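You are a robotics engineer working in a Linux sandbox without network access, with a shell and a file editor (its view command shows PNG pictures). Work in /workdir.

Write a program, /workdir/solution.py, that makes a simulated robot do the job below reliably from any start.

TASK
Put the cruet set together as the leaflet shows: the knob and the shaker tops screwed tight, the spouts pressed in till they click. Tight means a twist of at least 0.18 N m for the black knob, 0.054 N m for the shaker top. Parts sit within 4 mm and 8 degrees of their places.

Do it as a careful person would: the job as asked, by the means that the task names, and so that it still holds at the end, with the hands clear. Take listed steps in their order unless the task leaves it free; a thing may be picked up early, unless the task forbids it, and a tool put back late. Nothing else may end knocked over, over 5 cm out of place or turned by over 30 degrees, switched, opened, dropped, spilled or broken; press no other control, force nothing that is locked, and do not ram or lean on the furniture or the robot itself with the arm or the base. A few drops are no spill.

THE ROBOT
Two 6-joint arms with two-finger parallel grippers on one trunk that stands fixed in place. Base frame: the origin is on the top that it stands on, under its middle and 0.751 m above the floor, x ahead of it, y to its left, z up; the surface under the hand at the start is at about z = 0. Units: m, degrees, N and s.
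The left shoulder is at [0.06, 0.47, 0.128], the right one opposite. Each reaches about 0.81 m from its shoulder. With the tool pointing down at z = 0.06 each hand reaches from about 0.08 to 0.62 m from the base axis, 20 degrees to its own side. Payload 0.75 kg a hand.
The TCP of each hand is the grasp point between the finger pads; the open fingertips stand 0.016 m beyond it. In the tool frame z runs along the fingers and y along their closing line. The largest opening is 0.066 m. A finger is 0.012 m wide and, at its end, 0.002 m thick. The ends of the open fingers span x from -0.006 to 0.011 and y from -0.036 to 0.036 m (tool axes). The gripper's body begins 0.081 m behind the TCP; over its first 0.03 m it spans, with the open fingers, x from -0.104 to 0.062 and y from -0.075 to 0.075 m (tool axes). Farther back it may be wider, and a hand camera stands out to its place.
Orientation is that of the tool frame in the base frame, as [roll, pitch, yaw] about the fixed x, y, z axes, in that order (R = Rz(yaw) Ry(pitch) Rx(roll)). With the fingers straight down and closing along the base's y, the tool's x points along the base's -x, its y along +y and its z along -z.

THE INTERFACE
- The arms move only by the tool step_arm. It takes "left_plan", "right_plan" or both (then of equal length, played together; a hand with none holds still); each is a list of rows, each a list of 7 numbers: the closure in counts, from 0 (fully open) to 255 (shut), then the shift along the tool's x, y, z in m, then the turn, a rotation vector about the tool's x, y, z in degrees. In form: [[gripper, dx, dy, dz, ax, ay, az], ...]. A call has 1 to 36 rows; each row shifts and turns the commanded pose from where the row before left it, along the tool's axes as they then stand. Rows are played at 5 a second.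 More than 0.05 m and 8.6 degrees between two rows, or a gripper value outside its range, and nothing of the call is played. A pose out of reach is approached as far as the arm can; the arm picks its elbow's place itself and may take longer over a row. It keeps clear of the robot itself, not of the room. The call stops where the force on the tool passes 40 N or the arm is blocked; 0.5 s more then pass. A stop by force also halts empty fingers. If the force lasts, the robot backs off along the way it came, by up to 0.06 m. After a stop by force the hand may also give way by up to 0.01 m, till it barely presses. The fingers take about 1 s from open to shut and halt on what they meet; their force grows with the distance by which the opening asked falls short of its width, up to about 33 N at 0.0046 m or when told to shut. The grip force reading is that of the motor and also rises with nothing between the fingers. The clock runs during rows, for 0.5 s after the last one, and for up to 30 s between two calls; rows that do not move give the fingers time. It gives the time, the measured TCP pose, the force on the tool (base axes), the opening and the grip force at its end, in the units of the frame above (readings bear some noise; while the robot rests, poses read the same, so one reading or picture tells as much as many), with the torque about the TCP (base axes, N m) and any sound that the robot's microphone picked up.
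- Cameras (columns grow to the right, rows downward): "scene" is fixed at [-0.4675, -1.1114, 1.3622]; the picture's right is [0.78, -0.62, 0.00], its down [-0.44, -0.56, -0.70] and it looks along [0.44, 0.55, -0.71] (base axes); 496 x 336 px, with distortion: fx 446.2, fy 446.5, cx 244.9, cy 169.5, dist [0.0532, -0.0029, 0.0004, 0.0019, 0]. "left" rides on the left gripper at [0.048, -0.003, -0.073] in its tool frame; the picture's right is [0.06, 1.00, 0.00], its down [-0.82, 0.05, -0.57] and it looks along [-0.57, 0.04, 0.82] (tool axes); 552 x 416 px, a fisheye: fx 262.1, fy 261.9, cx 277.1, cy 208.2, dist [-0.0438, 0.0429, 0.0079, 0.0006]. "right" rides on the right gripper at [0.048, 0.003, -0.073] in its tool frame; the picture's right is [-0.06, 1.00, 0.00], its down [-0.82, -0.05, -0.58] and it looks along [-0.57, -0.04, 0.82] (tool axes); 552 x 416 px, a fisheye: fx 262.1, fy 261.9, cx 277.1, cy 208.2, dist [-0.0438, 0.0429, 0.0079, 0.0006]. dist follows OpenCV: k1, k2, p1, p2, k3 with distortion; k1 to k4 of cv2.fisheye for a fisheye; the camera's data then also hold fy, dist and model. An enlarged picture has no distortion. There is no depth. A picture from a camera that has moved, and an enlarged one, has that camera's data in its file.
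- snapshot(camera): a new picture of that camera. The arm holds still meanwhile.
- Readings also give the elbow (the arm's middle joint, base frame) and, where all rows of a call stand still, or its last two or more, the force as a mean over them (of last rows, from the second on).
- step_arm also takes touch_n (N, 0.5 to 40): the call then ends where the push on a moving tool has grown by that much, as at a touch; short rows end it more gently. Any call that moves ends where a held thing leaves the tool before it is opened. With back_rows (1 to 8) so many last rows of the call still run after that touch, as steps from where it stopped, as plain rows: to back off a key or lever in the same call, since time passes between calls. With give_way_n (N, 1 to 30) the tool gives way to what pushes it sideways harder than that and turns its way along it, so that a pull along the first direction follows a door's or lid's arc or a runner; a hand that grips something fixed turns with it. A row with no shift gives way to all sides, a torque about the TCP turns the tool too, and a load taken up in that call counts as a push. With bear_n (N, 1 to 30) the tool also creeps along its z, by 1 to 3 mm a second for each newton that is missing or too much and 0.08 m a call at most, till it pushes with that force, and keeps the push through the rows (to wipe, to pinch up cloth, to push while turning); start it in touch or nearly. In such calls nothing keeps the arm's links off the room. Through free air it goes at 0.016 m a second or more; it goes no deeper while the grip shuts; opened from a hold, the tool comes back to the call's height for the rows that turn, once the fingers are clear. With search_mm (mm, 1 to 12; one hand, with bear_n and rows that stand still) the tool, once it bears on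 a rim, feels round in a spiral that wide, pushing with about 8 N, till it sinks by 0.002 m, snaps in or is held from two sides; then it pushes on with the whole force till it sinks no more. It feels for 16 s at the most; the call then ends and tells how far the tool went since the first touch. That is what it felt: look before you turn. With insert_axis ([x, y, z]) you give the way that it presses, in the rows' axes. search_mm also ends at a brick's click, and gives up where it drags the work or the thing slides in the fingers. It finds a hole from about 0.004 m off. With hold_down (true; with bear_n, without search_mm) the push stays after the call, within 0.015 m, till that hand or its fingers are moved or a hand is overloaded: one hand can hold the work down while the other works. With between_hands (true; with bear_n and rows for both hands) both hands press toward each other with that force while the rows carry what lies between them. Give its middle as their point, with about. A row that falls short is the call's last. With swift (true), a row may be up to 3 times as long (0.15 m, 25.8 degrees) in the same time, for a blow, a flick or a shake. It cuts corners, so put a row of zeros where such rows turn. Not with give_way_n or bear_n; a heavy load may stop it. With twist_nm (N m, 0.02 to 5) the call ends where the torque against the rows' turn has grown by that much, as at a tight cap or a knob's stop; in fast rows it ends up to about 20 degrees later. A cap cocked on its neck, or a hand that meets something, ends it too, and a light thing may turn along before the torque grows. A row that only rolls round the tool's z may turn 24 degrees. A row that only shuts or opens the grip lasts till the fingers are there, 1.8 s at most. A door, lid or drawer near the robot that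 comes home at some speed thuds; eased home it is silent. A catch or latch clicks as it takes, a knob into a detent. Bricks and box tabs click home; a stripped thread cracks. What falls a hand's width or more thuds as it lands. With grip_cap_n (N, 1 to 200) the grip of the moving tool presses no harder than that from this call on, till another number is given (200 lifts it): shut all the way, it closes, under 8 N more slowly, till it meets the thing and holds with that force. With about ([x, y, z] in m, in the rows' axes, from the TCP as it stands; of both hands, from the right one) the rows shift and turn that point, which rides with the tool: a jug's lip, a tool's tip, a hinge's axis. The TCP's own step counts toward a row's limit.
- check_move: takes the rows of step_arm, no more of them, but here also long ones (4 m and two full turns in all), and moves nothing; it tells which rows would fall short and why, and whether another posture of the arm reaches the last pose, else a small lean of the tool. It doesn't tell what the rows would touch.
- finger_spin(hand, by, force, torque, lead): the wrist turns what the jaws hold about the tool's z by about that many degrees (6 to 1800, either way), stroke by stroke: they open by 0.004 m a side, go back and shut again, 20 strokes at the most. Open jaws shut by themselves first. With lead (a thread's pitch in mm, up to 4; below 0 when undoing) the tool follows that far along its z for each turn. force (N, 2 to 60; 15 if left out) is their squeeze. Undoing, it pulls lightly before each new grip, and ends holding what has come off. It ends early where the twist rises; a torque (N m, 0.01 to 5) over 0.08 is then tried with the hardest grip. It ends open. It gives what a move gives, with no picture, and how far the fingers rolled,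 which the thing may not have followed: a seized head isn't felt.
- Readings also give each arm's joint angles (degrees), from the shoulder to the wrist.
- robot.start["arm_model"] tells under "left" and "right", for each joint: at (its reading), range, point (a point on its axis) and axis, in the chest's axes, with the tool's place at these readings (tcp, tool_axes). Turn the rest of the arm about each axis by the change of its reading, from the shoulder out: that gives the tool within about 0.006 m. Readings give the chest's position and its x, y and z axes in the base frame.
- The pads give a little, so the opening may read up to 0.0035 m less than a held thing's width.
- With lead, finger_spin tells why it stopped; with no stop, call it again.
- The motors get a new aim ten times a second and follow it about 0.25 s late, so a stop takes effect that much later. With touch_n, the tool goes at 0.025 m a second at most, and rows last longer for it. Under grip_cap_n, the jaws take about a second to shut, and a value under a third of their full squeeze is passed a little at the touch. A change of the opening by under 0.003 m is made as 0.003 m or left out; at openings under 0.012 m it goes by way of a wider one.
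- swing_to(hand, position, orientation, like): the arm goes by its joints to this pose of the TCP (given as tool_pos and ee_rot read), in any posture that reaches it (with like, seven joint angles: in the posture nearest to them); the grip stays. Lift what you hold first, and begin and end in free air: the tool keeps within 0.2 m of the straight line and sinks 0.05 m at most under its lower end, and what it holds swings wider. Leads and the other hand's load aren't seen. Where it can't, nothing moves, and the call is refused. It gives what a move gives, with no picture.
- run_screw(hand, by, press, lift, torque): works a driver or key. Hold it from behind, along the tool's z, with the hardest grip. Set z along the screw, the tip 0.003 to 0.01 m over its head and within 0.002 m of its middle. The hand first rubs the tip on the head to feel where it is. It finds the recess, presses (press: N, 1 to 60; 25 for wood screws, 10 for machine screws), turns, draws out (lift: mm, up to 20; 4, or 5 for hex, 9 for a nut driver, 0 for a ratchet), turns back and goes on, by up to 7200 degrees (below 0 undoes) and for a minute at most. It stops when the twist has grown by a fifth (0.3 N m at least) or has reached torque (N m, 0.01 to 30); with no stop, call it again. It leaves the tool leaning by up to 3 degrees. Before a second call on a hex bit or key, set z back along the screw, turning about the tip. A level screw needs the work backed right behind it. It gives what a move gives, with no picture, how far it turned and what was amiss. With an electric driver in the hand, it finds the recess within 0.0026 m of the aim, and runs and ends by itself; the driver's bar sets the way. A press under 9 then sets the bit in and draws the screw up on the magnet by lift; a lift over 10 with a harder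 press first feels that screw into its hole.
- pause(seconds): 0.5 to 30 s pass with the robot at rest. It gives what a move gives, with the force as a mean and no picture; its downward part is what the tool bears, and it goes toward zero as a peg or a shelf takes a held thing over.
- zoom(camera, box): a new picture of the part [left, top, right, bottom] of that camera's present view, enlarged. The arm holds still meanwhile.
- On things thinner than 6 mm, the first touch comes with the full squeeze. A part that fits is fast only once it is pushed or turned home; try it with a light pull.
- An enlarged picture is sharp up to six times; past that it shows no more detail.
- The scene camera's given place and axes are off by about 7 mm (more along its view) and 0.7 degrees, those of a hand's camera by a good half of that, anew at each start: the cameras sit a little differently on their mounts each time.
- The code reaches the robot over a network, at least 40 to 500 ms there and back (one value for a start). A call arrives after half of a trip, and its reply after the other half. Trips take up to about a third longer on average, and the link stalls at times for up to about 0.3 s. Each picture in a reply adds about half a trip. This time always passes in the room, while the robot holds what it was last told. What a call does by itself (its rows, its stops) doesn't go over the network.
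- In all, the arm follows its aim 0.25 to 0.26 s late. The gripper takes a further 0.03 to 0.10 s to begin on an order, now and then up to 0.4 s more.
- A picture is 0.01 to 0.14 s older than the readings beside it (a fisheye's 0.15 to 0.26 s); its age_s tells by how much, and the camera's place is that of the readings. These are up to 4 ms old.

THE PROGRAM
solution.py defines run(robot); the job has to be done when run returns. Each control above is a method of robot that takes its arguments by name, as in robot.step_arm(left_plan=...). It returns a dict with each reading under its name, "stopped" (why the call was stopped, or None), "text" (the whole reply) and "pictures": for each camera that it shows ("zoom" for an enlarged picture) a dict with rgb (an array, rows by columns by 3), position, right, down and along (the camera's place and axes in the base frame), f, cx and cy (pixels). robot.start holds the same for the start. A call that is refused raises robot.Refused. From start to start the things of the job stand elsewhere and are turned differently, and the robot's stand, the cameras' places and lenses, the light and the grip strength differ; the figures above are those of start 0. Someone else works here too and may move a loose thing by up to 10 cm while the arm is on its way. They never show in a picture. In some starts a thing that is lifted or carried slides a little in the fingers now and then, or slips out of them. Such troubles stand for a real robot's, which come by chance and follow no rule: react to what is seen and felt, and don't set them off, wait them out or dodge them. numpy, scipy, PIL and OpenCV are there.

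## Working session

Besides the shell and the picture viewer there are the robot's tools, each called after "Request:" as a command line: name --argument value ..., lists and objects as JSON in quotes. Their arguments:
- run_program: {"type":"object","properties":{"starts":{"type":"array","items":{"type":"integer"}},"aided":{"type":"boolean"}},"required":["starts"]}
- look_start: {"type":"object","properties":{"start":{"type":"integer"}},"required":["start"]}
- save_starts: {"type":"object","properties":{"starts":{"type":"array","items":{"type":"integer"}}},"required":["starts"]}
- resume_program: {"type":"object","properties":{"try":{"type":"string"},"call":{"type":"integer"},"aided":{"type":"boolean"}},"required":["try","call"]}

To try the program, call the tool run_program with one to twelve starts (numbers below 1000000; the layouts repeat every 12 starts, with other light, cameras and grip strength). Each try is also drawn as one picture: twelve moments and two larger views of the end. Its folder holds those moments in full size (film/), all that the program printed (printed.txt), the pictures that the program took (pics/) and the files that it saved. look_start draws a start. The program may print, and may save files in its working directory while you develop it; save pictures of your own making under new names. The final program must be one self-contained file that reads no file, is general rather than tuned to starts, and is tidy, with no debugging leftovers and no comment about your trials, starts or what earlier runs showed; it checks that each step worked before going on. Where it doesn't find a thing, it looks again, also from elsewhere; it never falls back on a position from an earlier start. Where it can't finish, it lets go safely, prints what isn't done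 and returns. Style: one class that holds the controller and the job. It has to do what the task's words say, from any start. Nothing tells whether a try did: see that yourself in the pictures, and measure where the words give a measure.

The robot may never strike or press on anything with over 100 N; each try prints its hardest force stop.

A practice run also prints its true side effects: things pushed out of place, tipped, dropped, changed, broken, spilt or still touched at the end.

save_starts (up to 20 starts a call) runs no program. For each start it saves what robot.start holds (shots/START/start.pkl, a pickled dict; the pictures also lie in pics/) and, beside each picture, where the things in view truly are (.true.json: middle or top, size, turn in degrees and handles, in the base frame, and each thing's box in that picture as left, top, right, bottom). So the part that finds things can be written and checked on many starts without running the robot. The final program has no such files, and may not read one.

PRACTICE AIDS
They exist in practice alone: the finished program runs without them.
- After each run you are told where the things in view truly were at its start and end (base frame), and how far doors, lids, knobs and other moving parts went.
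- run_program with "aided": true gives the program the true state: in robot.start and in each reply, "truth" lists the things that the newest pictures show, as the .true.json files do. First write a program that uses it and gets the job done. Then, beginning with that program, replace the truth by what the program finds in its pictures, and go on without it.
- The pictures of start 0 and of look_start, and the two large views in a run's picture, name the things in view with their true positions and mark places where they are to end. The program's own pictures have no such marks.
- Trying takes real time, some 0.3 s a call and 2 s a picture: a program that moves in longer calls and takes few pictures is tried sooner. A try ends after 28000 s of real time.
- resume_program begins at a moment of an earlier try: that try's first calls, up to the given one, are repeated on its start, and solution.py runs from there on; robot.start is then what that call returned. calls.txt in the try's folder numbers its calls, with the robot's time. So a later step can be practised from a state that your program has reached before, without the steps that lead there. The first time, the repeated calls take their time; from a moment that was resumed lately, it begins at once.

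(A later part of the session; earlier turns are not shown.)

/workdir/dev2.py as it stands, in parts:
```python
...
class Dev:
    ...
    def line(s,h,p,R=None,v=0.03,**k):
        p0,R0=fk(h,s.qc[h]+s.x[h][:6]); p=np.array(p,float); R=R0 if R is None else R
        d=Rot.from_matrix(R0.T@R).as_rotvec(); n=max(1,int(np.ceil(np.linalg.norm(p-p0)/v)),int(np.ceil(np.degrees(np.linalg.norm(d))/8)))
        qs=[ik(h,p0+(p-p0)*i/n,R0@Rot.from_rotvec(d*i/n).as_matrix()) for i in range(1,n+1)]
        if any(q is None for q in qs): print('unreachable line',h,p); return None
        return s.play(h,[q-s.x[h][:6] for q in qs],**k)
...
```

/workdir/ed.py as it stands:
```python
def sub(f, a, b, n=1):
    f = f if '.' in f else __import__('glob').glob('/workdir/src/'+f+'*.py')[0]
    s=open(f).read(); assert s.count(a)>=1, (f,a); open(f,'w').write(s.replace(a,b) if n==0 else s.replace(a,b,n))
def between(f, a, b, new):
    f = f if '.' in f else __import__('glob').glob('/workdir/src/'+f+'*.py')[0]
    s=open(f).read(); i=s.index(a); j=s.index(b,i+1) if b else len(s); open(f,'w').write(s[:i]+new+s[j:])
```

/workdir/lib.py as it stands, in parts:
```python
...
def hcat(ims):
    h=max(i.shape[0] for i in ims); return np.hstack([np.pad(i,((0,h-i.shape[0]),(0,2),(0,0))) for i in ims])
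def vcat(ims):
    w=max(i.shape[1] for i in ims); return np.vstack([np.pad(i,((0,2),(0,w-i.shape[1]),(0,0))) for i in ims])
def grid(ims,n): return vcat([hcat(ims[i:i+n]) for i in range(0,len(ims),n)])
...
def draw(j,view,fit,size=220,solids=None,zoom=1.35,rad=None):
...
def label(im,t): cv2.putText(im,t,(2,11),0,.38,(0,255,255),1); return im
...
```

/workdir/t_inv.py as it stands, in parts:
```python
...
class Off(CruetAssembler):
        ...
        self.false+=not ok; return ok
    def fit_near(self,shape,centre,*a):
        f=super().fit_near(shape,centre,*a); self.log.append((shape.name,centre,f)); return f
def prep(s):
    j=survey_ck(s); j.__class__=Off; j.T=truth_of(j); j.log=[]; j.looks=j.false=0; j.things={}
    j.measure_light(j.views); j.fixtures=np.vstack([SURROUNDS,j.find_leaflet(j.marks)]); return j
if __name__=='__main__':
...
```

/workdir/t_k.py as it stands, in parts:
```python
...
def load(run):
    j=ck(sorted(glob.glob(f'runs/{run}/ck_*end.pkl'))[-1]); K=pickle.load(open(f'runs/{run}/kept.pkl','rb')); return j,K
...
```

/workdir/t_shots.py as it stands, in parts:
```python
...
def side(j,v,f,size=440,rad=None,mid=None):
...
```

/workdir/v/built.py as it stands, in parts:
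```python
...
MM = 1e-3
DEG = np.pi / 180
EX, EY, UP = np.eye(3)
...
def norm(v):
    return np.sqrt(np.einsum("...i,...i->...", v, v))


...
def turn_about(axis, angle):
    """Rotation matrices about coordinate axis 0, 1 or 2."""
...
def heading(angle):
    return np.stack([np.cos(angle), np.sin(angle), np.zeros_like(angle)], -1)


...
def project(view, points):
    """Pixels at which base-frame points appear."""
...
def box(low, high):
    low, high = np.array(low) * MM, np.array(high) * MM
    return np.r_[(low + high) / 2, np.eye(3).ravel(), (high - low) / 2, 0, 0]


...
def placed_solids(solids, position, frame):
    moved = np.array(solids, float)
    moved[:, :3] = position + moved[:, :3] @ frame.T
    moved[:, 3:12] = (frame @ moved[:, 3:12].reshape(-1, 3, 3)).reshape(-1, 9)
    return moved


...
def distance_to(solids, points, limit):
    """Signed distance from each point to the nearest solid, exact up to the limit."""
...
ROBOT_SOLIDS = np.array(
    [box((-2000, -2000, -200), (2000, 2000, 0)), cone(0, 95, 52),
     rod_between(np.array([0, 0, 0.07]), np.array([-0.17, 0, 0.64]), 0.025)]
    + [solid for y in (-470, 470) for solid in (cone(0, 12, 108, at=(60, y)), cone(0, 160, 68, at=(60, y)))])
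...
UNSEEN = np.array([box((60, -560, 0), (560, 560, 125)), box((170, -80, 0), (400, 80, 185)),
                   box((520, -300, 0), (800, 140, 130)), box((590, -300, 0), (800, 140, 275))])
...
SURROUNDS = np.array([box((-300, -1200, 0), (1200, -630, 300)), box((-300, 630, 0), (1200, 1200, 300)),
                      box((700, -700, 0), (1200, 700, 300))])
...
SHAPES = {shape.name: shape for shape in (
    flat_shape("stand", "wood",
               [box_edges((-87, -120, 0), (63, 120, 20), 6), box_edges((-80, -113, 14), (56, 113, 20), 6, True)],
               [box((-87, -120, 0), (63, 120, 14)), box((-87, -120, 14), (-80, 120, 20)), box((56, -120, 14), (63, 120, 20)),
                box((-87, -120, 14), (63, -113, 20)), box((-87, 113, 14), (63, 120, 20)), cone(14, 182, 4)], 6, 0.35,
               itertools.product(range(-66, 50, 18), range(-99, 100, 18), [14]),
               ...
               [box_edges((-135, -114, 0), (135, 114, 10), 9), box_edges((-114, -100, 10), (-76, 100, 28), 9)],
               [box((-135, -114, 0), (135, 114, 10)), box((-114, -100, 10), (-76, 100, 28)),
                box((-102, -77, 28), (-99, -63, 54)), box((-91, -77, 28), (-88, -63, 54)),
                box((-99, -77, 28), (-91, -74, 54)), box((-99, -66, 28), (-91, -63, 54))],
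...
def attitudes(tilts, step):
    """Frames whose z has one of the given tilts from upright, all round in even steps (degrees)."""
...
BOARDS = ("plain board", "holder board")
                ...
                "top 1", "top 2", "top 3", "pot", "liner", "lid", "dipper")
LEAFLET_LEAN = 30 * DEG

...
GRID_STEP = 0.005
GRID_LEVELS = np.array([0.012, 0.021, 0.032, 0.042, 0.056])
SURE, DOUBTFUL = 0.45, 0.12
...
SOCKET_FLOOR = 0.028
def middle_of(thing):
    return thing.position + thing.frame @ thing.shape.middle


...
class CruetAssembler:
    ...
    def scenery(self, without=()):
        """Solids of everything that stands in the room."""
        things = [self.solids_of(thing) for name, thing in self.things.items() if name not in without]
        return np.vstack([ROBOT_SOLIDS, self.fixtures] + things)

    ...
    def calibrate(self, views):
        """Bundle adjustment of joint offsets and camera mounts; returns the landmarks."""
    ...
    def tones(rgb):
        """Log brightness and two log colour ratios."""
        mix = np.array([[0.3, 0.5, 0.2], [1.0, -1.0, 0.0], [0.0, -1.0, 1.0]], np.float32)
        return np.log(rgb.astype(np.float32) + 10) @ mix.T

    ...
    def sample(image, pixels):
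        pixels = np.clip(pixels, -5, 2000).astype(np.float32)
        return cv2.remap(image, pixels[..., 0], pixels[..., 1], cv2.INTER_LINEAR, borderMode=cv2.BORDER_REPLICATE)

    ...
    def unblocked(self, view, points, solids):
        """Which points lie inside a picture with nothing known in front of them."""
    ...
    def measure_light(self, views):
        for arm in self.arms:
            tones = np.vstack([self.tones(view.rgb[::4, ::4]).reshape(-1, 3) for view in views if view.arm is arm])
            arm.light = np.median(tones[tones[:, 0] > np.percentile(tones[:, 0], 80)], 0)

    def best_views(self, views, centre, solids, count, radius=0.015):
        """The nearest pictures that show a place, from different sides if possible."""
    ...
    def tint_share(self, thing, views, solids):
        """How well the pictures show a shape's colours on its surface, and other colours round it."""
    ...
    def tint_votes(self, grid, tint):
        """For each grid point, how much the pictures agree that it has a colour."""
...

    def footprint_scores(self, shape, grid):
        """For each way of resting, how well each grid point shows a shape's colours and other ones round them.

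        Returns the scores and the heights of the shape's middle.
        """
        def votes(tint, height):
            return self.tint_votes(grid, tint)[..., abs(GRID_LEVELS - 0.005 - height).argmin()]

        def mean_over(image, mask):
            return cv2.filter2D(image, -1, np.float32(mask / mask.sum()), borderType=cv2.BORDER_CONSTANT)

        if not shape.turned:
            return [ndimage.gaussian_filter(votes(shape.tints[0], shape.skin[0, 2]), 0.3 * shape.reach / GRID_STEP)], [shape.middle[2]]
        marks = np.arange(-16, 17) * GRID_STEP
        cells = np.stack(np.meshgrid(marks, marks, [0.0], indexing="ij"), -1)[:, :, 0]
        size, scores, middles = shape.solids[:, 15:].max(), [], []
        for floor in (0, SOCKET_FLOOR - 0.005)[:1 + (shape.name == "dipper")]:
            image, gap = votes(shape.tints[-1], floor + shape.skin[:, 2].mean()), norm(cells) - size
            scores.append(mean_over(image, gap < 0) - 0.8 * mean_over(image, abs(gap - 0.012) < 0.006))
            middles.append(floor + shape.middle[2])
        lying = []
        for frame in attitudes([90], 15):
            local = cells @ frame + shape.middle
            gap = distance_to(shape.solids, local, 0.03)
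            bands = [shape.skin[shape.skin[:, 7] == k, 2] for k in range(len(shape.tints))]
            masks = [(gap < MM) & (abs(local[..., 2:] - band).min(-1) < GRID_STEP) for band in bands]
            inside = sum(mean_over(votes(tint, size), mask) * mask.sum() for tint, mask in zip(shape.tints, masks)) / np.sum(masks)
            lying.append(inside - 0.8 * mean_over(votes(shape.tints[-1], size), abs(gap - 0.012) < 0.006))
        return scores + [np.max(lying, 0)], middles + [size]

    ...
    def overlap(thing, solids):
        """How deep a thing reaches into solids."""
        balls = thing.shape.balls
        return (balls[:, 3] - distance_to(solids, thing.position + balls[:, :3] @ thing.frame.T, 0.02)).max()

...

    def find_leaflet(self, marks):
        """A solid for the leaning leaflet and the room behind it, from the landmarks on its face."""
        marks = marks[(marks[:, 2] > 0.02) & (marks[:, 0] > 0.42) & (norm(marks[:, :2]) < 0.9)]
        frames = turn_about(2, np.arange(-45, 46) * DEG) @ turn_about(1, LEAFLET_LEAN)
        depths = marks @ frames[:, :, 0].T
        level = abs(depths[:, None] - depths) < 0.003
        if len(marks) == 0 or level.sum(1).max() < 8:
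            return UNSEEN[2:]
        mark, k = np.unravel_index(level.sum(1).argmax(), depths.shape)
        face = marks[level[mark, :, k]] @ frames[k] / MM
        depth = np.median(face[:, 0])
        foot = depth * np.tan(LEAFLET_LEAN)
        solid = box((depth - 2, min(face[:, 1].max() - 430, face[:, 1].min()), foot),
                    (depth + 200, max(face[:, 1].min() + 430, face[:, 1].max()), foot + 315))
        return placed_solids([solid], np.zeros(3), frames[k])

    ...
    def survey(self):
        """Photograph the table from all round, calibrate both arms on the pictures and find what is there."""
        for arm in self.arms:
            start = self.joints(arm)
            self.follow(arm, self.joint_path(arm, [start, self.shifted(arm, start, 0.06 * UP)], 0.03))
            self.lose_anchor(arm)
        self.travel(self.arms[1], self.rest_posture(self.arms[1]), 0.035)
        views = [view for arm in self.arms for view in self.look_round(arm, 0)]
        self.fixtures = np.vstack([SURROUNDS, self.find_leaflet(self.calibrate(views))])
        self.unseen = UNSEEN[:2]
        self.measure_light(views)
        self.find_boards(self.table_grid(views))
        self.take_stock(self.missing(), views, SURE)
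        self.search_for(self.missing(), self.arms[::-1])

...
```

View /workdir/v/t.jpg

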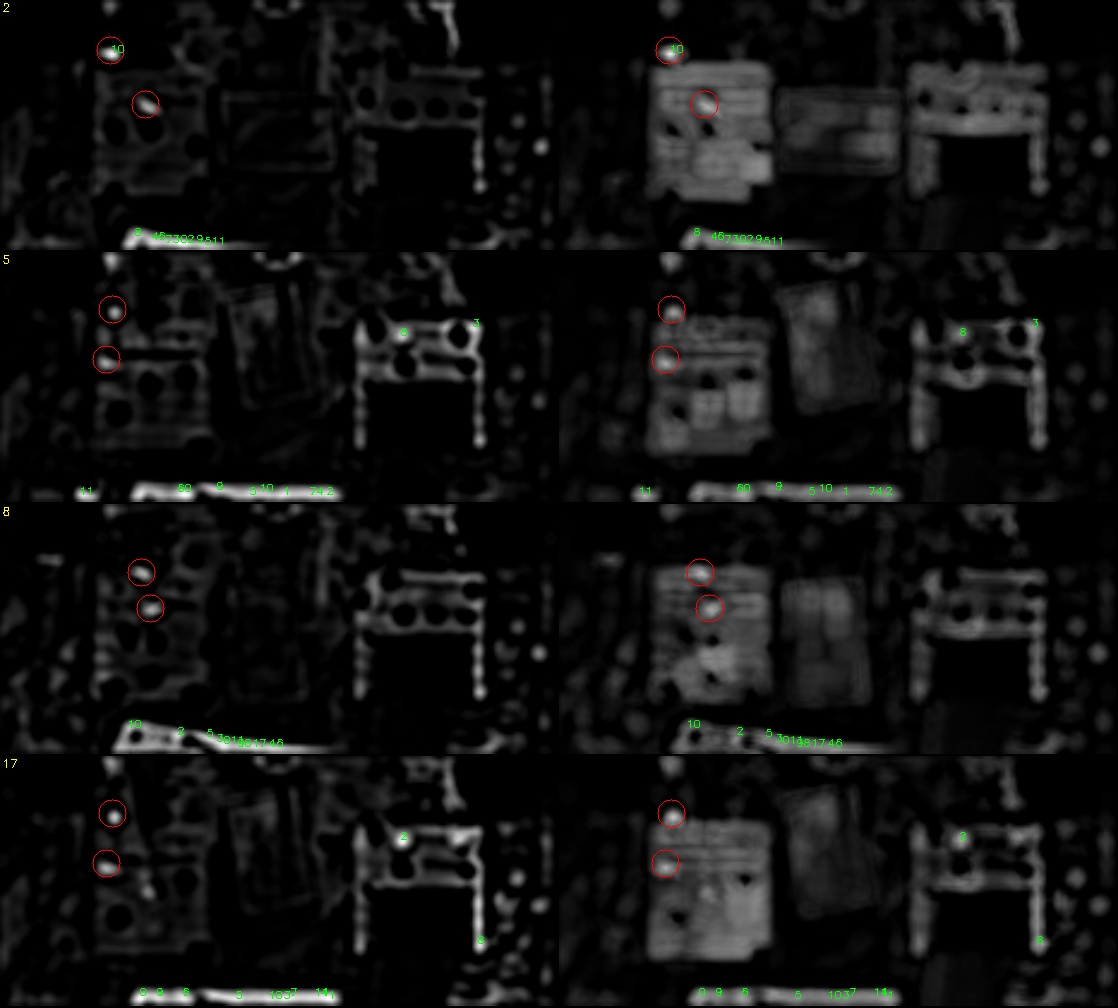

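```bash
cd /workdir; python3 - <<'E'
from ed import *
between('c_where','    def footprint_scores(','    def fit_near','''    def standing_out(self, grid, tint, height, inside, gap):
        """For each grid point, how much more of a tint a footprint shows than the band round it, on any side."""
        votes = self.tint_votes(grid, tint)[..., abs(GRID_LEVELS - 0.005 - height).argmin()]
        band = abs(gap - 0.012) < 0.006
        sides = [band & (FOOTPRINT @ way > 0.7 * norm(FOOTPRINT)) for way in heading(np.arange(6) * np.pi / 3)]
        own, *around = (cv2.filter2D(votes, -1, np.float32(mask / mask.sum()), borderType=cv2.BORDER_REPLICATE)
                        for mask in [inside] + sides)
        return own - 0.35 * np.mean(around, 0) - 0.45 * np.max(around, 0)

    def footprint_scores(self, shape, grid):
        """For each way in which a shape may rest, a score for each grid point and the height of the shape's middle."""
        if not shape.turned:
            votes = self.tint_votes(grid, shape.tints[0])[..., abs(GRID_LEVELS - 0.005 - shape.skin[0, 2]).argmin()]
            votes = votes * (distance_to(self.fixtures, grid.points[:, :, 0], 0.02) > 0.015)
            return [ndimage.gaussian_filter(votes, 0.3 * shape.reach / GRID_STEP)], [shape.middle[2]]
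        size, lying = shape.solids[:, 15:].max(), []
        floors, gap = np.array([0, SOCKET_FLOOR - 0.005][:1 + (shape.name == "dipper")]), norm(FOOTPRINT) - size
        scores = [self.standing_out(grid, shape.tints[-1], floor + shape.skin[:, 2].mean(), gap < 0, gap) for floor in floors]
        for frame in attitudes([90], 15):
            local = FOOTPRINT @ frame + shape.middle
            gap = distance_to(shape.solids, local, 0.03)
            masks = [(gap < MM) & (abs(local[..., 2:] - shape.skin[shape.skin[:, 7] == k, 2]).min(-1) < GRID_STEP)
                     for k in range(len(shape.tints))]
            lying.append(sum(self.standing_out(grid, tint, size, mask, gap) * mask.sum()
                             for tint, mask in zip(shape.tints, masks)) / np.sum(masks))
        return scores + [np.max(lying, 0)], np.r_[floors + shape.middle[2], size]

    def proposals(self, shape, grid):
        """Likely places of a shape's middle, the best first."""
        scores, middles = self.footprint_scores(shape, grid)
        points = grid.points[None, :, :, 0] * [1, 1, 0] + np.multiply.outer(middles, UP)[:, None, None] + 0.005 * UP
        scores = np.array(scores) * (distance_to(np.vstack([ROBOT_SOLIDS[1:], self.fixtures]), points * [1, 1, 0.5], 0.02) > 0.015)
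        if shape.turned:
            scores *= distance_to(self.scenery(BOARDS), points, 0.004) > 0.002
        while scores.max() > 0.03:
            best = np.unravel_index(scores.argmax(), scores.shape)
            yield points[best]
            near = norm(points - points[best]) < max(0.6 * shape.reach, 0.02)
            scores[near] *= 0.75
            scores[best[0], near[best[0]]] = 0

''')
sub('a_x_','GRID_LEVELS =','FOOTPRINT = np.stack(np.meshgrid(range(-16, 17), range(-16, 17), [0], indexing="ij"), -1)[:, :, 0] * GRID_STEP\nGRID_LEVELS =')
E
(python3 t_inv.py 0 1 2 3 4 5 6 7 8 > v/i1.txt 2>&1 &  python3 t_inv.py 9 10 11 13 14 15 16 17 18 > v/i2.txt 2>&1; wait); cat v/i1.txt v/i2.txt
```

```text
0 cpu 44 fits 65 looks 7 false 0
1 cpu 57 fits 110 looks 10 false 0
2 cpu 52 fits 87 looks 8 false 0
3 cpu 55 fits 95 looks 9 false 0
4 cpu 66 fits 117 looks 14 false 0
5 cpu 54 fits 83 looks 10 false 4 vinegar(t90 prop#2 24mm m0.03 s0.67 d5)
6 cpu 58 fits 90 looks 11 false 1
7 cpu 61 fits 115 looks 14 false 4 spout 2(t0 prop#8 15mm m0.11 s0.54 d12)
8 cpu 39 fits 62 looks 6 false 0
9 cpu 53 fits 89 looks 8 false 0
10 cpu 64 fits 119 looks 12 false 0
11 cpu 47 fits 78 looks 6 false 0
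13 cpu 51 fits 88 looks 8 false 0
14 cpu 69 fits 127 looks 14 false 0
15 cpu 53 fits 98 looks 11 false 0
16 cpu 47 fits 81 looks 8 false 0
17 cpu 54 fits 95 looks 9 false 0
18 cpu 40 fits 62 looks 4 false 0
```

```bash
cd /workdir; cat > t_m.py <<'E'
from t_inv import *
rows=[]
for a in sys.argv[1:]:
    s,kind=a.split(':'); j=prep(int(s)); D=pickle.load(open(f'sv/{s}_inv.pkl','rb')); j.things=D['things']
    for t in j.things.values(): t.shape=SHAPES[t.shape.name]
    t=max(j.T[kind],key=lambda t:min([norm(middle_of(u)-t['centre']) for u in j.things.values() if u.shape.name==kind],default=1))
    f=min((x[2] for x in D['log'] if x[0]==kind and x[2]),key=lambda f:norm(middle_of(f)-t['centre'])); f.shape=SHAPES[kind]
    so=j.scenery(); vs=j.best_views(j.views,middle_of(f),so,5)
    print(a,t['centre'],middle_of(f),f.frame[:,2],'tint',j.tint_share(f,vs,so),'overlap',j.overlap(f,so),'gap',distance_to(so,f.position+f.shape.edges[:,:3]@f.frame.T,.02).min(),f.sightings)
    rows.append(hcat([draw(j,v,f,200,so) for v in vs]))
cv2.imwrite('v/t.jpg',vcat(rows))
E
python3 t_m.py 5:vinegar 7:spout
```

```text
5:vinegar [0.533, -0.403, 0.022] [ 0.54 -0.4   0.02] [ 0.89 -0.45  0.01] tint 0.6026424465009864 overlap 0.02654110036908464 gap -0.023923258182210527 3.312517566227358
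7:spout [0.219, -0.2, 0.038] [ 0.23 -0.19  0.04] [-0.03  0.01  1.  ] tint 0.5324385262386179 overlap 0.011394202000419055 gap -0.006393561378246105 3.4060396478293984
```

View /workdir/v/t.jpg

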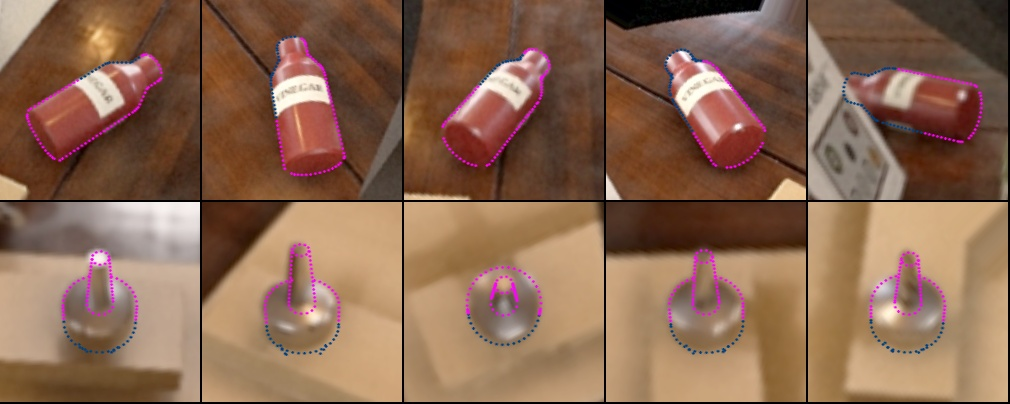

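```bash
cd /workdir; python3 - <<'E'
from ed import *
between('c_where','    def find_leaflet(',None,'''    def find_leaflet(self, marks, views):
        """A solid for the leaning leaflet and the room behind it, from the landmarks on its face and its bright paper."""
        marks = marks[(marks[:, 2] > 0.02) & (marks[:, 0] > 0.42) & (norm(marks[:, :2]) < 0.9)]
        frames = turn_about(2, np.arange(-45, 46) * DEG) @ turn_about(1, LEAFLET_LEAN)
        depths = marks @ frames[:, :, 0].T
        level = abs(depths[:, None] - depths) < 0.003
        if len(marks) == 0 or level.sum(1).max() < 8:
            return UNSEEN[2:]
        mark, k = np.unravel_index(level.sum(1).argmax(), depths.shape)
        face = marks[level[mark, :, k]] @ frames[k] / MM
        depth, across = np.median(face[:, 0]), np.median(face[:, 1]) + np.arange(-450, 451, 5)
        foot = depth * np.tan(LEAFLET_LEAN)
        strip = np.array(list(itertools.product([depth], across, foot + np.arange(15, 120, 15)))) * MM @ frames[k].T
        paper = np.zeros(len(strip))
        for view in views:
            bright = self.tones(self.sample(view.rgb, project(view, strip)[None])[0])[:, 0] - view.arm.light[0] > -0.6
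            paper += (bright - 0.6) * self.unblocked(view, strip, ROBOT_SOLIDS)
        fill = np.convolve(np.sign(paper).reshape(len(across), -1).sum(1), np.ones(LEAFLET_WIDTH // 5), "same")
        middles = across[fill > fill.max() - 10]
        solid = box((depth - 2, middles.min() - LEAFLET_WIDTH / 2 - 5, foot), (depth + 200, middles.max() + LEAFLET_WIDTH / 2 + 5, foot + 315))
        self.dbg=(paper.reshape(len(across),-1),across,middles,face)
        return placed_solids([solid], np.zeros(3), frames[k])
''')
sub('a_x_','LEAFLET_LEAN = 30 * DEG','LEAFLET_LEAN, LEAFLET_WIDTH = 30 * DEG, 420')
sub('d_s','''        self.fixtures = np.vstack([SURROUNDS, self.find_leaflet(self.calibrate(views))])
        self.unseen = UNSEEN[:2]
        self.measure_light(views)
''','''        marks = self.calibrate(views)
        self.measure_light(views)
        self.fixtures, self.unseen = np.vstack([SURROUNDS, self.find_leaflet(marks, views)]), UNSEEN[:2]
''')
sub('t_inv.py','j.find_leaflet(j.marks)','j.find_leaflet(j.marks,j.views)')
E
cat > t_l.py <<'E'
from t_inv import *
ims=[]
for s in [0,1,2,3,4,5,6,7,8,9,10,11,13,14,15,16,17,18]:
    j=prep(s); P,A,M,F=j.dbg; im=cv2.cvtColor(np.uint8(np.clip(P.T*12+128,0,255)),cv2.COLOR_GRAY2BGR); im=cv2.resize(im,None,fx=3,fy=4,interpolation=0)
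    for y in (M.min()-215,M.max()+215): x=int((y-A[0])/5*3); cv2.line(im,(x,0),(x,28),(0,0,255))
    for y in (F[:,1].min(),F[:,1].max()): x=int((y-A[0])/5*3); cv2.line(im,(x,0),(x,10),(0,255,0))
    ims.append(label(im,str(s)))
    print(s,[(t['centre'],t.get('tilt')) for t in j.T['spout']], [(t['centre'],t.get('tilt')) for t in j.T['dipper']]) if s<12 else 0
cv2.imwrite('v/t.jpg',grid(ims,2))
E
python3 t_l.py
```

```text
0 [([0.285, -0.339, 0.022], 91), ([0.251, -0.241, 0.022], 91)] [([0.219, -0.34, 0.05], 0)]
1 [([0.177, -0.253, 0.022], 91), ([0.132, -0.282, 0.012], 91)] [([0.219, -0.34, 0.05], 0)]
2 [([0.257, -0.276, 0.022], 91), ([0.146, -0.35, 0.012], 91)] [([0.219, -0.34, 0.05], 0)]
3 [([0.169, -0.245, 0.013], 87), ([0.252, -0.21, 0.022], 91)] [([0.219, -0.34, 0.05], 0)]
4 [([0.181, -0.246, 0.022], 91), ([0.117, -0.288, 0.012], 92)] [([0.219, -0.34, 0.05], 0)]
5 [([0.264, -0.359, 0.022], 91), ([0.16, -0.345, 0.011], 112)] [([0.219, -0.34, 0.05], 0)]
6 [([0.136, -0.262, 0.012], 91), ([0.249, -0.324, 0.022], 91)] [([0.214, -0.327, 0.05], 0)]
7 [([0.219, -0.2, 0.038], 0), ([0.161, -0.247, 0.016], 64)] [([0.219, -0.34, 0.05], 0)]
8 [([0.257, -0.267, 0.022], 91), ([0.182, -0.286, 0.022], 91)] [([0.219, -0.34, 0.05], 0)]
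9 [([0.265, -0.212, 0.022], 92), ([0.171, -0.339, 0.013], 86)] [([0.219, -0.34, 0.05], 0)]
10 [([0.261, -0.289, 0.022], 91), ([0.122, -0.289, 0.012], 92)] [([0.219, -0.34, 0.05], 0)]
11 [([0.148, -0.219, 0.012], 92), ([0.157, -0.323, 0.012], 91)] [([0.219, -0.34, 0.05], 0)]
```

View /workdir/v/t.jpg

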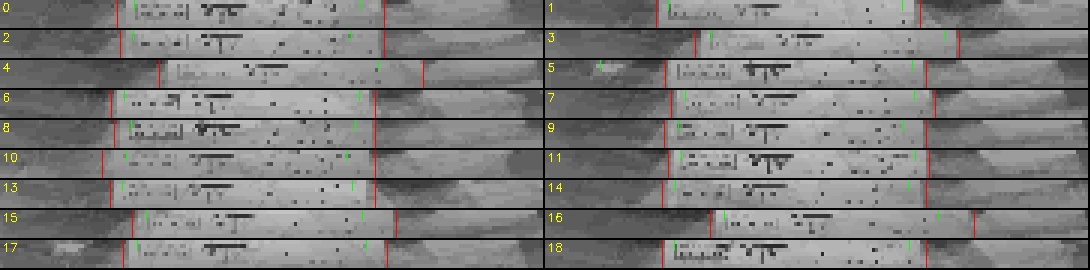

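```bash
cd /workdir; python3 - <<'E'
from ed import *
sub('c_where','        self.dbg=(paper.reshape(len(across),-1),across,middles,face)\n','')
sub('a_x_','''               [box((-135, -114, 0), (135, 114, 10)), box((-114, -100, 10), (-76, 100, 28)),
''','''               [box((-135, -114, 0), (135, 114, 10)), box((-114, -100, 10), (-104, 100, 28)), box((-86, -100, 10), (-76, 100, 28)),
                box((-114, -100, 10), (-76, -9, 28)), box((-114, 9, 10), (-76, 61, 28)), box((-114, 79, 10), (-76, 100, 28)),
''')
E
(python3 t_inv.py 5 > v/i1.txt 2>&1 &  python3 t_inv.py 7 > v/i2.txt 2>&1; wait); cat v/i1.txt v/i2.txt; sed -n '/def grip/,$p' src/f_handle.py | tail -n +14
```

```text
5 cpu 39 fits 57 looks 6 false 0
7 cpu 56 fits 106 looks 11 false 0
    def pick(self, thing, grasp):
        """Take a thing and lift it clear."""
        arm = grasp.arm
        self.reach_for(thing, grasp, grasp.retreat, belief((2.5, 2.5, 1), 0.7))
        self.grip(thing, grasp, GRIP_FORCE if thing.shape.turned else HARD_GRIP)
        self.lift_out(arm, 0.025)
        self.check_grip(arm)

    def lift_out(self, arm, least):
        """Raise the held thing straight up, by so much at least and right out of its seat if it is in there."""
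        thing = arm.held.thing
        if thing.name in STEPS and STEPS[thing.name].carrier in ("stand", *self.fitted):
            seat = self.seat_of(thing.name)
            if norm((thing.position - seat.position)[:2]) < 0.012:
                least = max(least, seat.depth + 2 * HOVER - self.height_over(arm, seat))
        if least > 0:
            self.move_straight(arm, self.pose(arm)[0] + least * UP, step=0.007, free=False)

    def hand_over(self, giver, seconds):
        """Pass the held thing to the other hand, which takes it with one of the given grasps; tells whether one fits."""
        thing = giver.held.thing
        plan = self.plan_handover(thing, self.present_grasp(giver), seconds)
        if plan is None:
            return False
        self.travel(giver, plan.posture, step=0.026)
        self.check_grip(giver)
        self.reach_for(thing, plan.grasp, plan.grasp.retreat + STANDOFF, belief(2.5, 0.7))
        self.grip(thing, plan.grasp, GRIP_FORCE)
        self.release(giver, STANDOFF)
        self.travel(giver, self.rest_posture(giver))
        self.check_grip(giver.other)
        return True

    def first_grasp(self, thing, goal=None, rise=0.0):
        """The best grasp that serves for taking a thing to a goal, else one from which the other hand can take it over."""
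        def best(*purpose):
            grasps = [grasp for arm in self.arms for grasp in self.rank_grasps(arm, thing, *purpose)[:8]]
            return sorted(grasps, key=lambda grasp: -grasp.merit)

        choices = best(goal, rise)[:1]
        if goal and thing.shape.turned and not (choices and choices[0].merit > 0.6):
            firsts = best()
            seconds = {arm.name: self.rank_grasps(arm.other, thing, goal, rise, take=False)[:24] for arm in self.arms}
            for first in firsts:
                if self.plan_handover(thing, first, seconds[first.arm.name]):
                    return first
            choices += firsts
        if not choices:
            raise Setback("there is no way to grip the %s" % thing.name)
        return choices[0]

    def fetch(self, thing, goal, rise):
        """Get a thing into a hand that can lower it to a goal, passing it between the hands if need be; returns that arm."""
        if not self.holder_of(thing):
            self.pick(thing, self.first_grasp(thing, goal, rise))
        for _ in range(4):
            arm = self.holder_of(thing)
            if self.plan_release(arm, goal, rise) is not None:
                return arm
            if not (thing.shape.turned and (self.hand_over(arm, self.rank_grasps(arm.other, thing, goal, rise, take=False)[:24])
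                                            or self.hand_over(arm, self.rank_grasps(arm.other, thing, take=False)[:60]))):
                break
        self.park(self.holder_of(thing))
        raise Setback("the %s cannot be put in place as it was held" % thing.name)

    @staticmethod
    def has_load(arm):
        return arm.held and arm.opening > max(arm.grasp.width - 5 * MM, 2 * MM)

    def check_grip(self, arm):
        """See whether the held thing is still in the fingers, and how it sits there."""
        thing, tool = arm.held.thing, self.pose(arm)[1]
        view = self.zoom(arm, middle_of(thing), thing.shape.reach + 0.012)
        if not self.has_load(arm):
            raise Setback("the %s has slipped out of the fingers" % thing.name)
        view.slack, solids = scatter(0.35), self.scenery([thing.name])
        fit = self.refine(thing, [view], solids, 1.5 * MM, belief((1.5, 0.6, 1.5), (0.6, 1.5, 0.6), tool), 0.004)
        if fit.support < 0.68:
            frames = turn(np.outer(np.arange(-36, 37, 3) * DEG, tool[:, 1])) @ thing.frame
            for guess in self.search(thing.shape, middle_of(thing), [view], frames, 0.014, solids, (-1, 1)):
                guess.position -= tool[:, 1] * ((middle_of(guess) - middle_of(thing)) @ tool[:, 1])
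                slid = self.refine(guess, [view], solids, 2 * MM, belief((5, 0.6, 5), (0.6, 5, 0.6), tool), 0.003)
                fit = slid if slid.support > fit.support + 0.06 else fit
        if fit.support < 0.3:
            raise Setback("the %s does not sit well in the fingers" % thing.name)
        thing.position, thing.frame = fit.position, fit.frame
        self.hold(arm, thing)

    @staticmethod
    def tool_for(arm, position, frame):
        """The TCP pose that puts the held thing at a pose."""
        attitude = frame @ arm.held.frame.T
        return position - attitude @ arm.held.position, attitude

    def release(self, arm, standoff=0.0):
        """Let go, and back the fingers away from the thing."""
        arm.held = None
        self.set_opening(arm, arm.grasp.width + 2 * RELEASE_PLAY)
        position, frame = self.pose(arm)
        self.move_straight(arm, position - (arm.grasp.retreat + standoff) * frame[:, 2], frame, 0.008)

    def level_route(self, arm, goal):
        """A way to a posture on which the held thing only turns about the vertical, or None."""
        start = self.joints(arm)
        (origin, attitude), (position, frame) = forward(arm, start), forward(arm, goal)
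        change = frame @ attitude.T
        yaw, share = np.arctan2(change[1, 0] - change[0, 1], change[0, 0] + change[1, 1]), np.linspace(0, 1, 16)
        tilts = turn(share[:, None] * turn_vector(turn_about(2, -yaw) @ change))
        balls, solids = self.moving_balls(arm), self.obstacles(arm)
        needed = min(self.clearance(arm, np.array([start, goal]), balls, solids).min() - MM, 0.015)
        for up, way in itertools.product((0, 0.02, 0.04, 0.07, 0.11), (yaw, yaw - np.sign(yaw) * 2 * np.pi)):
            points = origin + share[:, None] * (position - origin)
            points[:, 2] = points[:, 2].max() + up
            corners, slack = inverse(arm, points, turn_about(2, share * way) @ tilts @ attitude)
            corners = [start, *corners, goal]
            if slack.min() > -3 * DEG and abs(np.diff(corners, axis=0)).max() < 70 * DEG and \
                    self.clearance(arm, self.joint_path(arm, corners, 0.012), balls, solids).min() > needed:
                return corners
        return None

    def carry(self, arm, position, frame):
        """Bring the held thing to a pose, the last part of the way from above."""
        tool, attitude = self.tool_for(arm, position, frame)
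        above, slack = inverse(arm, tool + np.array([[0.018], [0.009], [0]]) * UP, np.array([attitude] * 3))
        goal = above[np.argmax(slack > 0)]
        corners = None if arm.held.thing.shape.turned else self.level_route(arm, goal)
        if corners:
            self.drive(arm, corners, 0.018)
        else:
            self.travel(arm, goal, 0.02, 0.026)
        self.check_grip(arm)
        self.move_straight(arm, *self.tool_for(arm, position, frame), 0.008)

    def set_down(self, arm, position, frame):
        thing = arm.held.thing
        self.carry(arm, position + 0.012 * UP, frame)
        self.move_straight(arm, *self.tool_for(arm, position - MM * UP, frame), 0.003, free=False)
        self.release(arm)
        thing.position, thing.frame = np.r_[thing.position[:2], position[2]], turn_onto(thing.frame[:, 2], frame[:, 2]) @ thing.frame

    def park(self, arm):
        """Set the held thing down on a free patch of a board, upright if the grasp allows."""
        thing, shape = arm.held.thing, arm.held.thing.shape
        solids = self.scenery([thing.name])
        spots = np.vstack([self.things[name].position + self.random.uniform((-0.1, -0.085, 0.01), (0.1, 0.085, 0.01), (60, 3))
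                           @ self.things[name].frame.T for name in BOARDS])
        room = distance_to(solids[solids[:, 2] > 0.008], spots + 0.01 * UP, 0.1) - 0.15 * norm(spots - arm.shoulder)
        for lying, spot in itertools.product((False, True)[:1 + shape.turned], spots[np.argsort(-room)[:12]]):
            frame = frame_along(heading(self.random.uniform(0, 2 * np.pi))) if lying else turn_about(2, self.random.uniform(0, 2 * np.pi))
            position = spot - frame @ shape.middle * [1, 1, 0] - UP * (shape.hull @ frame[2]).min()
            frame = self.plan_release(arm, Record(position=position, frame=frame), 0.02)
            if frame is not None and self.overlap(Record(shape=shape, position=position + 0.006 * UP, frame=frame), solids) < -0.004:
                return self.set_down(arm, position, frame)
        raise Setback("there is no room to set the %s down" % thing.name)

    # ------------------------------------------------------------------ putting parts in place

    def register(self, views, thing):
        """Correct pictures from one camera pose so that a thing lies in them where it is believed to be."""
        views[0].slack = scatter(2.2)
        fit = self.refine(thing, views[:1], self.scenery([thing.name]), 1.2 * MM, belief(0.01, 0.01))
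        if fit.support < 0.3 or fit.tally[0, 1] < 8:
            return []
        for view in views:
            view.centre, view.slack = view.centre - fit.shifts[0][0], fit.shifts[0][1] + scatter(0.1)
        return views

    def sight_in(self, arm, seat):
        """Measure where the held part hangs against its seat, from two sides."""
        part, views = arm.held.thing, []
        mouth = seat.position + seat.depth * seat.frame[:, 2]
        if part.name == "rack":
            mouth = mouth + RACK_PLATE * UP
        points = np.vstack([mouth + 0.012 * heading(np.arange(6) * np.pi / 3) + height * UP for height in (-0.004, 0.022)])
        solids = self.scenery([part.name, seat.carrier.name])
        for camera in [arm] * part.shape.turned + [arm.other] * 3:
            worth = self.from_a_new_side(views, mouth, 0.3 * part.shape.turned)
            if camera is not arm and not self.go_and_see(camera, points, worth, solids, 0.2):
                break
            pictures = [self.zoom(camera, mouth + 0.005 * UP, 0.036)]
            if part.shape.reach > 0.03 and camera is not arm:
                pictures.append(self.zoom(camera, middle_of(part), part.shape.reach + 0.008))
            views += self.register(pictures, seat.carrier)
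            if views:
                fit = self.refine(part, views, self.scenery([part.name]), 1.2 * MM, belief(3, 1.2), 0.006)
                lever = np.hstack([np.eye(3), skew(middle_of(fit) - mouth)])[:2]
                if fit.support > 0.35 and np.linalg.eigvalsh(lever @ fit.spread @ lever.T).max() < (0.65 * MM) ** 2 and camera is not arm:
                    self.shift_thing(part, np.zeros(3), fit.frame @ part.frame.T, self.pose(arm)[0])
                    self.hold(arm, part)
                    seat.position = seat.position + part.position - fit.position
                    return
        raise Setback("the %s cannot be seen over its place" % part.name)

    def line_up(self, arm, name):
        """Bring the held part exactly over its seat; returns the seat, turned as the part is."""
        seat = self.seat_of(name)
        seat.frame = self.plan_release(arm, seat, seat.depth + HOVER)
        rise = seat.depth + (HOVER if arm.held.thing.shape.turned else 3 * HOVER)
        self.carry(arm, seat.position + rise * UP, seat.frame)
        self.sight_in(arm, seat)
        self.steer(arm, *self.tool_for(arm, seat.position + (seat.depth + 0.004) * UP, seat.frame), MM, point=arm.held.position)
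        return seat

    def height_over(self, arm, seat):
        return (arm.held.thing.position - seat.position) @ seat.frame[:, 2]

    def lower(self, arm, seat, height, step):
        """Lower the held part to a height over its seat; returns by how much it falls short."""
        self.move_straight(arm, *self.tool_for(arm, seat.position + height * seat.frame[:, 2], seat.frame), step, free=False)
        return self.height_over(arm, seat) - height

    def circle(self, arm, seat, height, radius):
        """Rub the held part once round a small circle while aiming at a height over its seat."""
        position, frame = self.tool_for(arm, seat.position + height * seat.frame[:, 2], seat.frame)
        around = heading(self.random.uniform(0, 2 * np.pi) + np.arange(10) * np.pi / 4) * radius
        self.follow(arm, inverse(arm, np.vstack([position + around, position]), np.array([frame] * 11))[0], free=False)
        return self.height_over(arm, seat) - height

    def feed(self, arm, seat, goal, enough=0.0):
        """Lower the held part to a height over its seat in short steps, and rub it round where it catches above enough."""
        part = arm.held.thing
        while (height := self.height_over(arm, seat)) > goal + 2 * MM:
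            stride = 0.009 if height > seat.depth - 0.02 else 0.014
            caught = self.lower(arm, seat, max(height - stride, goal - 2.5 * MM), 0.004) > 2.2 * MM
            height = self.height_over(arm, seat)
            for radius, deeper in RUBS:
                if caught and height > goal + 2 * MM:
                    self.circle(arm, seat, height - deeper, radius)
                    caught = self.height_over(arm, seat) > max(height - 2.2 * MM, goal + 2 * MM)
            if caught and self.height_over(arm, seat) > max(goal + 2 * MM, enough):
                raise Setback("the %s does not go into its place" % part.name)
            if caught:
                return
            if height < seat.depth - 2 * MM:
                offset = part.position - seat.position
                seat.position += 0.5 * (offset - seat.frame[:, 2] * (offset @ seat.frame[:, 2]))

    def press_in(self, part, seat):
        """Push a part down ever harder till it is home, clicks or cannot be pushed harder; tells whether it clicked."""
        if not self.holder_of(part):
            grasp = self.first_grasp(part)
            self.reach_for(part, grasp, grasp.retreat, belief(2, 1))
            self.grip(part, grasp, GRIP_FORCE)
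        arm, push, clicked, spare = self.holder_of(part), 6, False, 3
        self.set_opening(arm, 0, grip_cap_n=HARD_GRIP)
        position, frame = self.pose(arm)
        while push < 40 and spare and not clicked and self.reply[arm.name + "_ft_force"][2] < 33:
            position[2] = self.pose(arm)[0][2]
            self.follow(arm, [inverse(arm, position, frame)[0]], free=False, push=push)
            clicked = "snap" in str(self.reply.get("heard"))
            if self.pose(arm)[0][2] > position[2] - 4 * MM:
                push += 3
            spare -= part.shape.name != "spout" and self.height_over(arm, seat) < 2 * MM
        self.follow(arm, [self.joints(arm)], free=False)
        if self.height_over(arm, seat) > STARTED[part.shape.name]:
            raise Setback("the %s cannot be pressed in" % part.name)
        return clicked
```

```bash
cd /workdir; cat src/g_screw.py src/h_job.py
```

```text
    # ------------------------------------------------------------------ screwing

    def stroke_room(self, part, grasp):
        """For a grasp turned clockwise in steps of 5 degrees: how far it can go on turning the part from there."""
        close = Record(**{**vars(grasp), "retreat": 0.002})
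        ease, positions, frames = (row[0] for row in self.ease_at(grasp.arm, part, part, 0, [close], CLOCKWISE, RELEASE_PLAY))
        q = inverse(grasp.arm, positions, frames)[0]
        good = (np.minimum(ease, np.roll(ease, -1)) > 0.3) & (abs(np.roll(q, -1, 0) - q).max(1) < 25 * DEG)
        return np.array([np.argmin(np.r_[np.roll(good, -k), False]) for k in range(len(good))]) * 5 * DEG

    def plan_strokes(self, part):
        """The grasp, at the start of its stroke, that turns a part farthest."""
        plans = []
        for arm, grasp in itertools.product(self.arms, grasp_options(part.shape)):
            if grasp.lean in THREADS[part.shape.name].leans and grasp.touch >= 0.009 and grasp.height > 0.006:
                grasp.arm = arm
                entry = self.ease_at(arm, part, part, 0, [grasp], CLOCKWISE, PICK_PLAY)[0][0]
                room = self.stroke_room(part, grasp) * np.isfinite(entry)
                grasp.stroke = room.max()
                grasp.merit = min(grasp.stroke, 300 * DEG) + 40 * min(grasp.touch, 0.012) + self.whim()
                plans += [spun(grasp, CLOCKWISE[room.argmax()])] * bool(grasp.stroke > 40 * DEG)
        if not plans:
            raise Setback("there is no room to turn the %s" % part.name)
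        return max(plans, key=lambda grasp: grasp.merit)

    def begin_stroke(self, arm):
        position, frame = self.pose(arm)
        return Record(arm=arm, axis=arm.held.thing.position, position=position, frame=frame, angle=0.0)

    def swing(self, stroke, angle, push=0.0):
        """Take the hand round the stroke's upright axis to a clockwise angle; returns the twist that the wrist then exerts."""
        arm = stroke.arm
        spins = turn_about(2, -np.linspace(stroke.angle, angle, int(abs(angle - stroke.angle) / (8 * DEG)) + 2)[1:])
        path = inverse(arm, stroke.axis + spins @ (stroke.position - stroke.axis), spins @ stroke.frame)[0]
        self.follow(arm, path, free=not arm.held, push=push)
        stroke.angle = angle
        return -np.dot(self.reply[arm.name + "_ft_torque"], self.pose(arm)[1][:, 2])

    def tighten(self, stroke, limit, thread, idle):
        """Turn in short steps while pressing down, so that what is below holds still; tells whether the twist is reached."""
        twists = [0.0] * thread.readings
        self.swing(stroke, stroke.angle, thread.push)
        while stroke.angle < limit - 4 * DEG:
            angle = min(stroke.angle + (22 if twists[-1] < 0.08 else 10) * DEG, limit)
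            twists = twists[1:] + [self.swing(stroke, angle, thread.push) - idle]
            if np.mean(twists) >= thread.twist:
                return True
        return False

    def start_thread(self, arm, seat):
        """Set the held part on its thread and give it a first turn; returns the angle."""
        part = arm.held.thing
        start = THREADS[part.shape.name].start
        self.feed(arm, seat, start)
        self.circle(arm, seat, start - 2.5 * MM, MM)
        upright = Record(name=part.name, shape=part.shape, position=part.position, frame=seat.frame)
        stroke, angle = self.begin_stroke(arm), self.stroke_room(upright, self.present_grasp(arm))[0] - 5 * DEG
        if angle > 10 * DEG:
            self.swing(stroke, angle, LIGHT_PUSH)
            self.swing(stroke, angle)
        self.release(arm)
        return stroke.angle

    def screw_tight(self, part, free_turn):
        """Turn a part that sits on its thread stroke by stroke until it is tight; it surely turns freely by the given angle."""
        thread, turned, idle = THREADS[part.shape.name], 0.0, [0.0]
        part.frame = np.eye(3)
        grasp = self.plan_strokes(part)
        arm = grasp.arm
        self.reach_for(part, grasp, grasp.retreat, belief(2, 0.2))
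        while True:
            self.grip(part, grasp, HARD_GRIP)
            stroke, free = self.begin_stroke(arm), np.clip(free_turn - turned, 0, grasp.stroke)
            for angle in np.linspace(0, free, int(np.ceil(free / (90 * DEG))) + 1)[1:]:
                idle.append(self.swing(stroke, angle, LIGHT_PUSH))
            tight = free < grasp.stroke - 25 * DEG and self.tighten(stroke, grasp.stroke, thread, np.median(idle))
            turned += stroke.angle
            self.swing(stroke, stroke.angle)
            if tight or turned > thread.full_turn + 700 * DEG:
                break
            arm.held, part.position, part.frame = None, np.r_[stroke.axis[:2], part.position[2]], np.eye(3)
            self.set_opening(arm, grasp.width + 2 * RELEASE_PLAY)
            self.swing(stroke, 0.0)
            self.look_again(arm, part, belief(1.5, 0.1), 0.004)
            self.steer(arm, *self.grasp_pose(part, grasp), 1.5 * MM)
        self.release(arm)
        if not tight:
            raise Setback("the %s does not get tight" % part.name)

    # ------------------------------------------------------------------ the job

    def work_place(self, stand):
        """The roomiest pose near the work place for the stand, and the loose things that are in the way there."""
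        poses = [Record(shape=stand.shape, position=WORK_PLACE + np.array([x, y, 0]) * MM, frame=np.eye(3))
                 for x, y in itertools.product(range(-10, 21, 10), range(-30, 31, 6))]
        around = self.scenery(["stand"])[1:]
        best = min(poses, key=lambda pose: max(self.overlap(pose, around), -0.012) + 0.1 * norm(pose.position - WORK_PLACE))
        solids = placed_solids(stand.shape.solids, best.position, best.frame)
        return best, [name for name in SMALL_THINGS if name in self.things and self.overlap(self.things[name], solids) > -0.006]

    def place_stand(self):
        """Bring the stand to the work place, with its front toward the robot."""
        for arm in self.arms:
            if arm.held and arm.held.thing.name != "stand":
                self.park(arm)
        stand = self.things.get("stand")
        if not self.holder_of(stand):
            stand = self.locate("stand")
            if self.at_work_place(stand):
                return
        goal, in_the_way = self.work_place(stand)
        for name in in_the_way * (not self.holder_of(stand)):
            thing = self.locate(name)
            self.pick(thing, self.first_grasp(thing))
            self.park(self.holder_of(thing))
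        arm = self.fetch(stand, goal, 0.02)
        self.set_down(arm, goal.position, goal.frame)
        if not self.at_work_place(self.locate("stand"), 1.5):
            raise Setback("the stand is not at the work place")

    @staticmethod
    def at_work_place(stand, slack=1):
        return np.all(abs(stand.position - WORK_PLACE) < slack * np.array([0.025, 0.035, 0.01])) and stand.frame[0, 0] > np.cos(slack * 8 * DEG)

    def misfit(self, name, pose):
        """How high a part stands over its seat, or infinity if it is not upright in it."""
        seat = self.seat_of(name)
        offset = (pose.position - seat.position) @ seat.frame
        upright = angle_between(pose.frame[:, 2], seat.frame[:, 2]) < 8 * DEG and norm(offset[:2]) < 0.004
        return offset[2] if upright else np.inf

    def is_started(self, part):
        """Whether a part is so far in its seat that it would take its carrier along if it were lifted."""
        return part.shape.name in STARTED and STEPS[part.name].carrier in ("stand", *self.fitted) \
            and self.misfit(part.name, part) < STARTED[part.shape.name]

    def seen_height(self, name):
        """Measure from the side how high a part stands over its seat."""
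        seat, part, views = self.seat_of(name), self.things[name], []
        camera = max(self.arms, key=lambda arm: norm(self.pose(arm)[0] - seat.position))
        guess = Record(shape=part.shape, position=seat.position, frame=seat.frame)
        top, mouth = seat.position + part.shape.height * UP, seat.position + min(seat.depth, part.shape.height) * UP
        points, solids = np.linspace(mouth + 0.002 * UP, top + 0.002 * UP, 6), self.scenery([name, seat.carrier.name, "stand"])
        for look in range(3):
            if look and not self.go_and_see(camera, points, self.from_a_new_side(views, top, 0.3), solids, 0.2):
                break
            if self.unblocked(self.preview(camera, self.joints(camera)), points, solids).mean() > 0.8:
                pictures = [self.zoom(camera, (mouth + top) / 2, max(norm(top - mouth) / 2 + 0.015, part.shape.reach, 0.036))]
                views += self.register(pictures, self.things["collar"] if name == "knob" else seat.carrier)
            if views:
                fit = self.refine(guess, views, self.scenery([name]), 1.2 * MM, belief((1, 1, 8), 2), 0.012)
                height = self.misfit(name, fit)
                if fit.support > 0.45 and (height < SEATED or len(views) > 1):
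                    return height
        return np.inf

    def fit_part(self, name):
        """Put a part in its place, unless it is there already, and make it fast."""
        part, kind = self.things.get(name), shape_of(name).name
        height, free_turn, tolerance = np.inf, 0.0, SEATED
        self.locate_set()
        seat = self.seat_of(name)
        if not self.holder_of(part):
            part = self.locate(name)
            height = self.misfit(name, part)
        askew = kind in THREADS and self.setbacks > 2 and height > THREADS[kind].start - 1.5 * MM
        if height > STARTED.get(kind, SEATED) or askew:
            arm = self.fetch(part, seat, seat.depth + HOVER)
            seat = self.line_up(arm, name)
            if kind in THREADS:
                free_turn = THREADS[kind].free_turn - self.start_thread(arm, seat)
            elif kind in STARTED:
                self.feed(arm, seat, STARTED[kind] - 2 * MM, seat.depth - 1.2 * MM)
            else:
                self.feed(arm, seat, 0)
        if kind in THREADS:
            self.screw_tight(part, free_turn)
        elif kind in STARTED and not self.press_in(part, seat) and kind == "spout":
            tolerance = 1.3 * MM
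        if arm := self.holder_of(part):
            self.release(arm)
        if self.seen_height(name) > tolerance:
            raise Setback("the %s does not sit in its place" % name)
        seat = self.seat_of(name)
        part.position, part.frame = seat.position, seat.frame
        self.fitted.append(name)

    def back_off(self, arm):
        """Draw an empty hand back along its fingers, if that gains room."""
        position, frame = self.pose(arm)
        path = self.straight_path(arm, position - 0.05 * frame[:, 2], frame, 0.008)
        gaps = self.clearance(arm, np.vstack([self.joints(arm), path]), self.moving_balls(arm), self.obstacles(arm))
        if gaps[-1] > gaps[0] + MM and gaps.min() > min(gaps[0], 0) - 2 * MM:
            self.follow(arm, path, free=False)

    def recover(self):
        """After a setback: let go of what is not held well, and bring both hands up into free air."""
        self.call("pause", seconds=1)
        for arm in self.arms:
            if arm.closure == 255 and not self.has_load(arm):
                if arm.held:
                    arm.held.thing.position[2] = 0.01
                arm.held = None
                self.set_opening(arm, max(arm.opening + 2 * RELEASE_PLAY, arm.grasp.width))
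        if all(arm.held for arm in self.arms):
            self.release(self.arms[0], STANDOFF)
        for arm in sorted(self.arms, key=lambda arm: bool(arm.held)):
            try:
                if arm.held and self.is_started(arm.held.thing):
                    self.release(arm)
                elif arm.held:
                    self.lift_out(arm, 0)
                else:
                    self.back_off(arm)
                self.withdraw(arm)
            except Setback:
                continue

    def persist(self, task, *arguments):
        """Do a step, and try again from what is seen then if it goes wrong."""
        for attempt in range(ATTEMPTS):
            self.setbacks = attempt
            try:
                if attempt:
                    self.recover()
                return task(*arguments)
            except Setback as setback:
                self.report(setback)
        raise Setback("too many setbacks")

    @staticmethod
    def report(setback):
        print("Setback:", setback)

    def clear_hands(self):
        self.recover()
        for arm in self.arms:
            if arm.held:
                self.park(arm)
                self.withdraw(arm)
        for arm in self.arms:
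            self.travel(arm, self.rest_posture(arm))

    def to_do(self):
        return [name for name in STEPS if name not in self.fitted]

    def assemble(self):
        try:
            self.persist(self.survey)
            self.persist(self.place_stand)
            for name in self.to_do():
                self.persist(self.fit_part, name)
        except Setback as setback:
            print("Giving up (%s). Not in place: %s." % (setback, ", ".join(self.to_do())))
        try:
            self.persist(self.clear_hands)
        except Setback:
            print("The hands could not be brought clear.")
```

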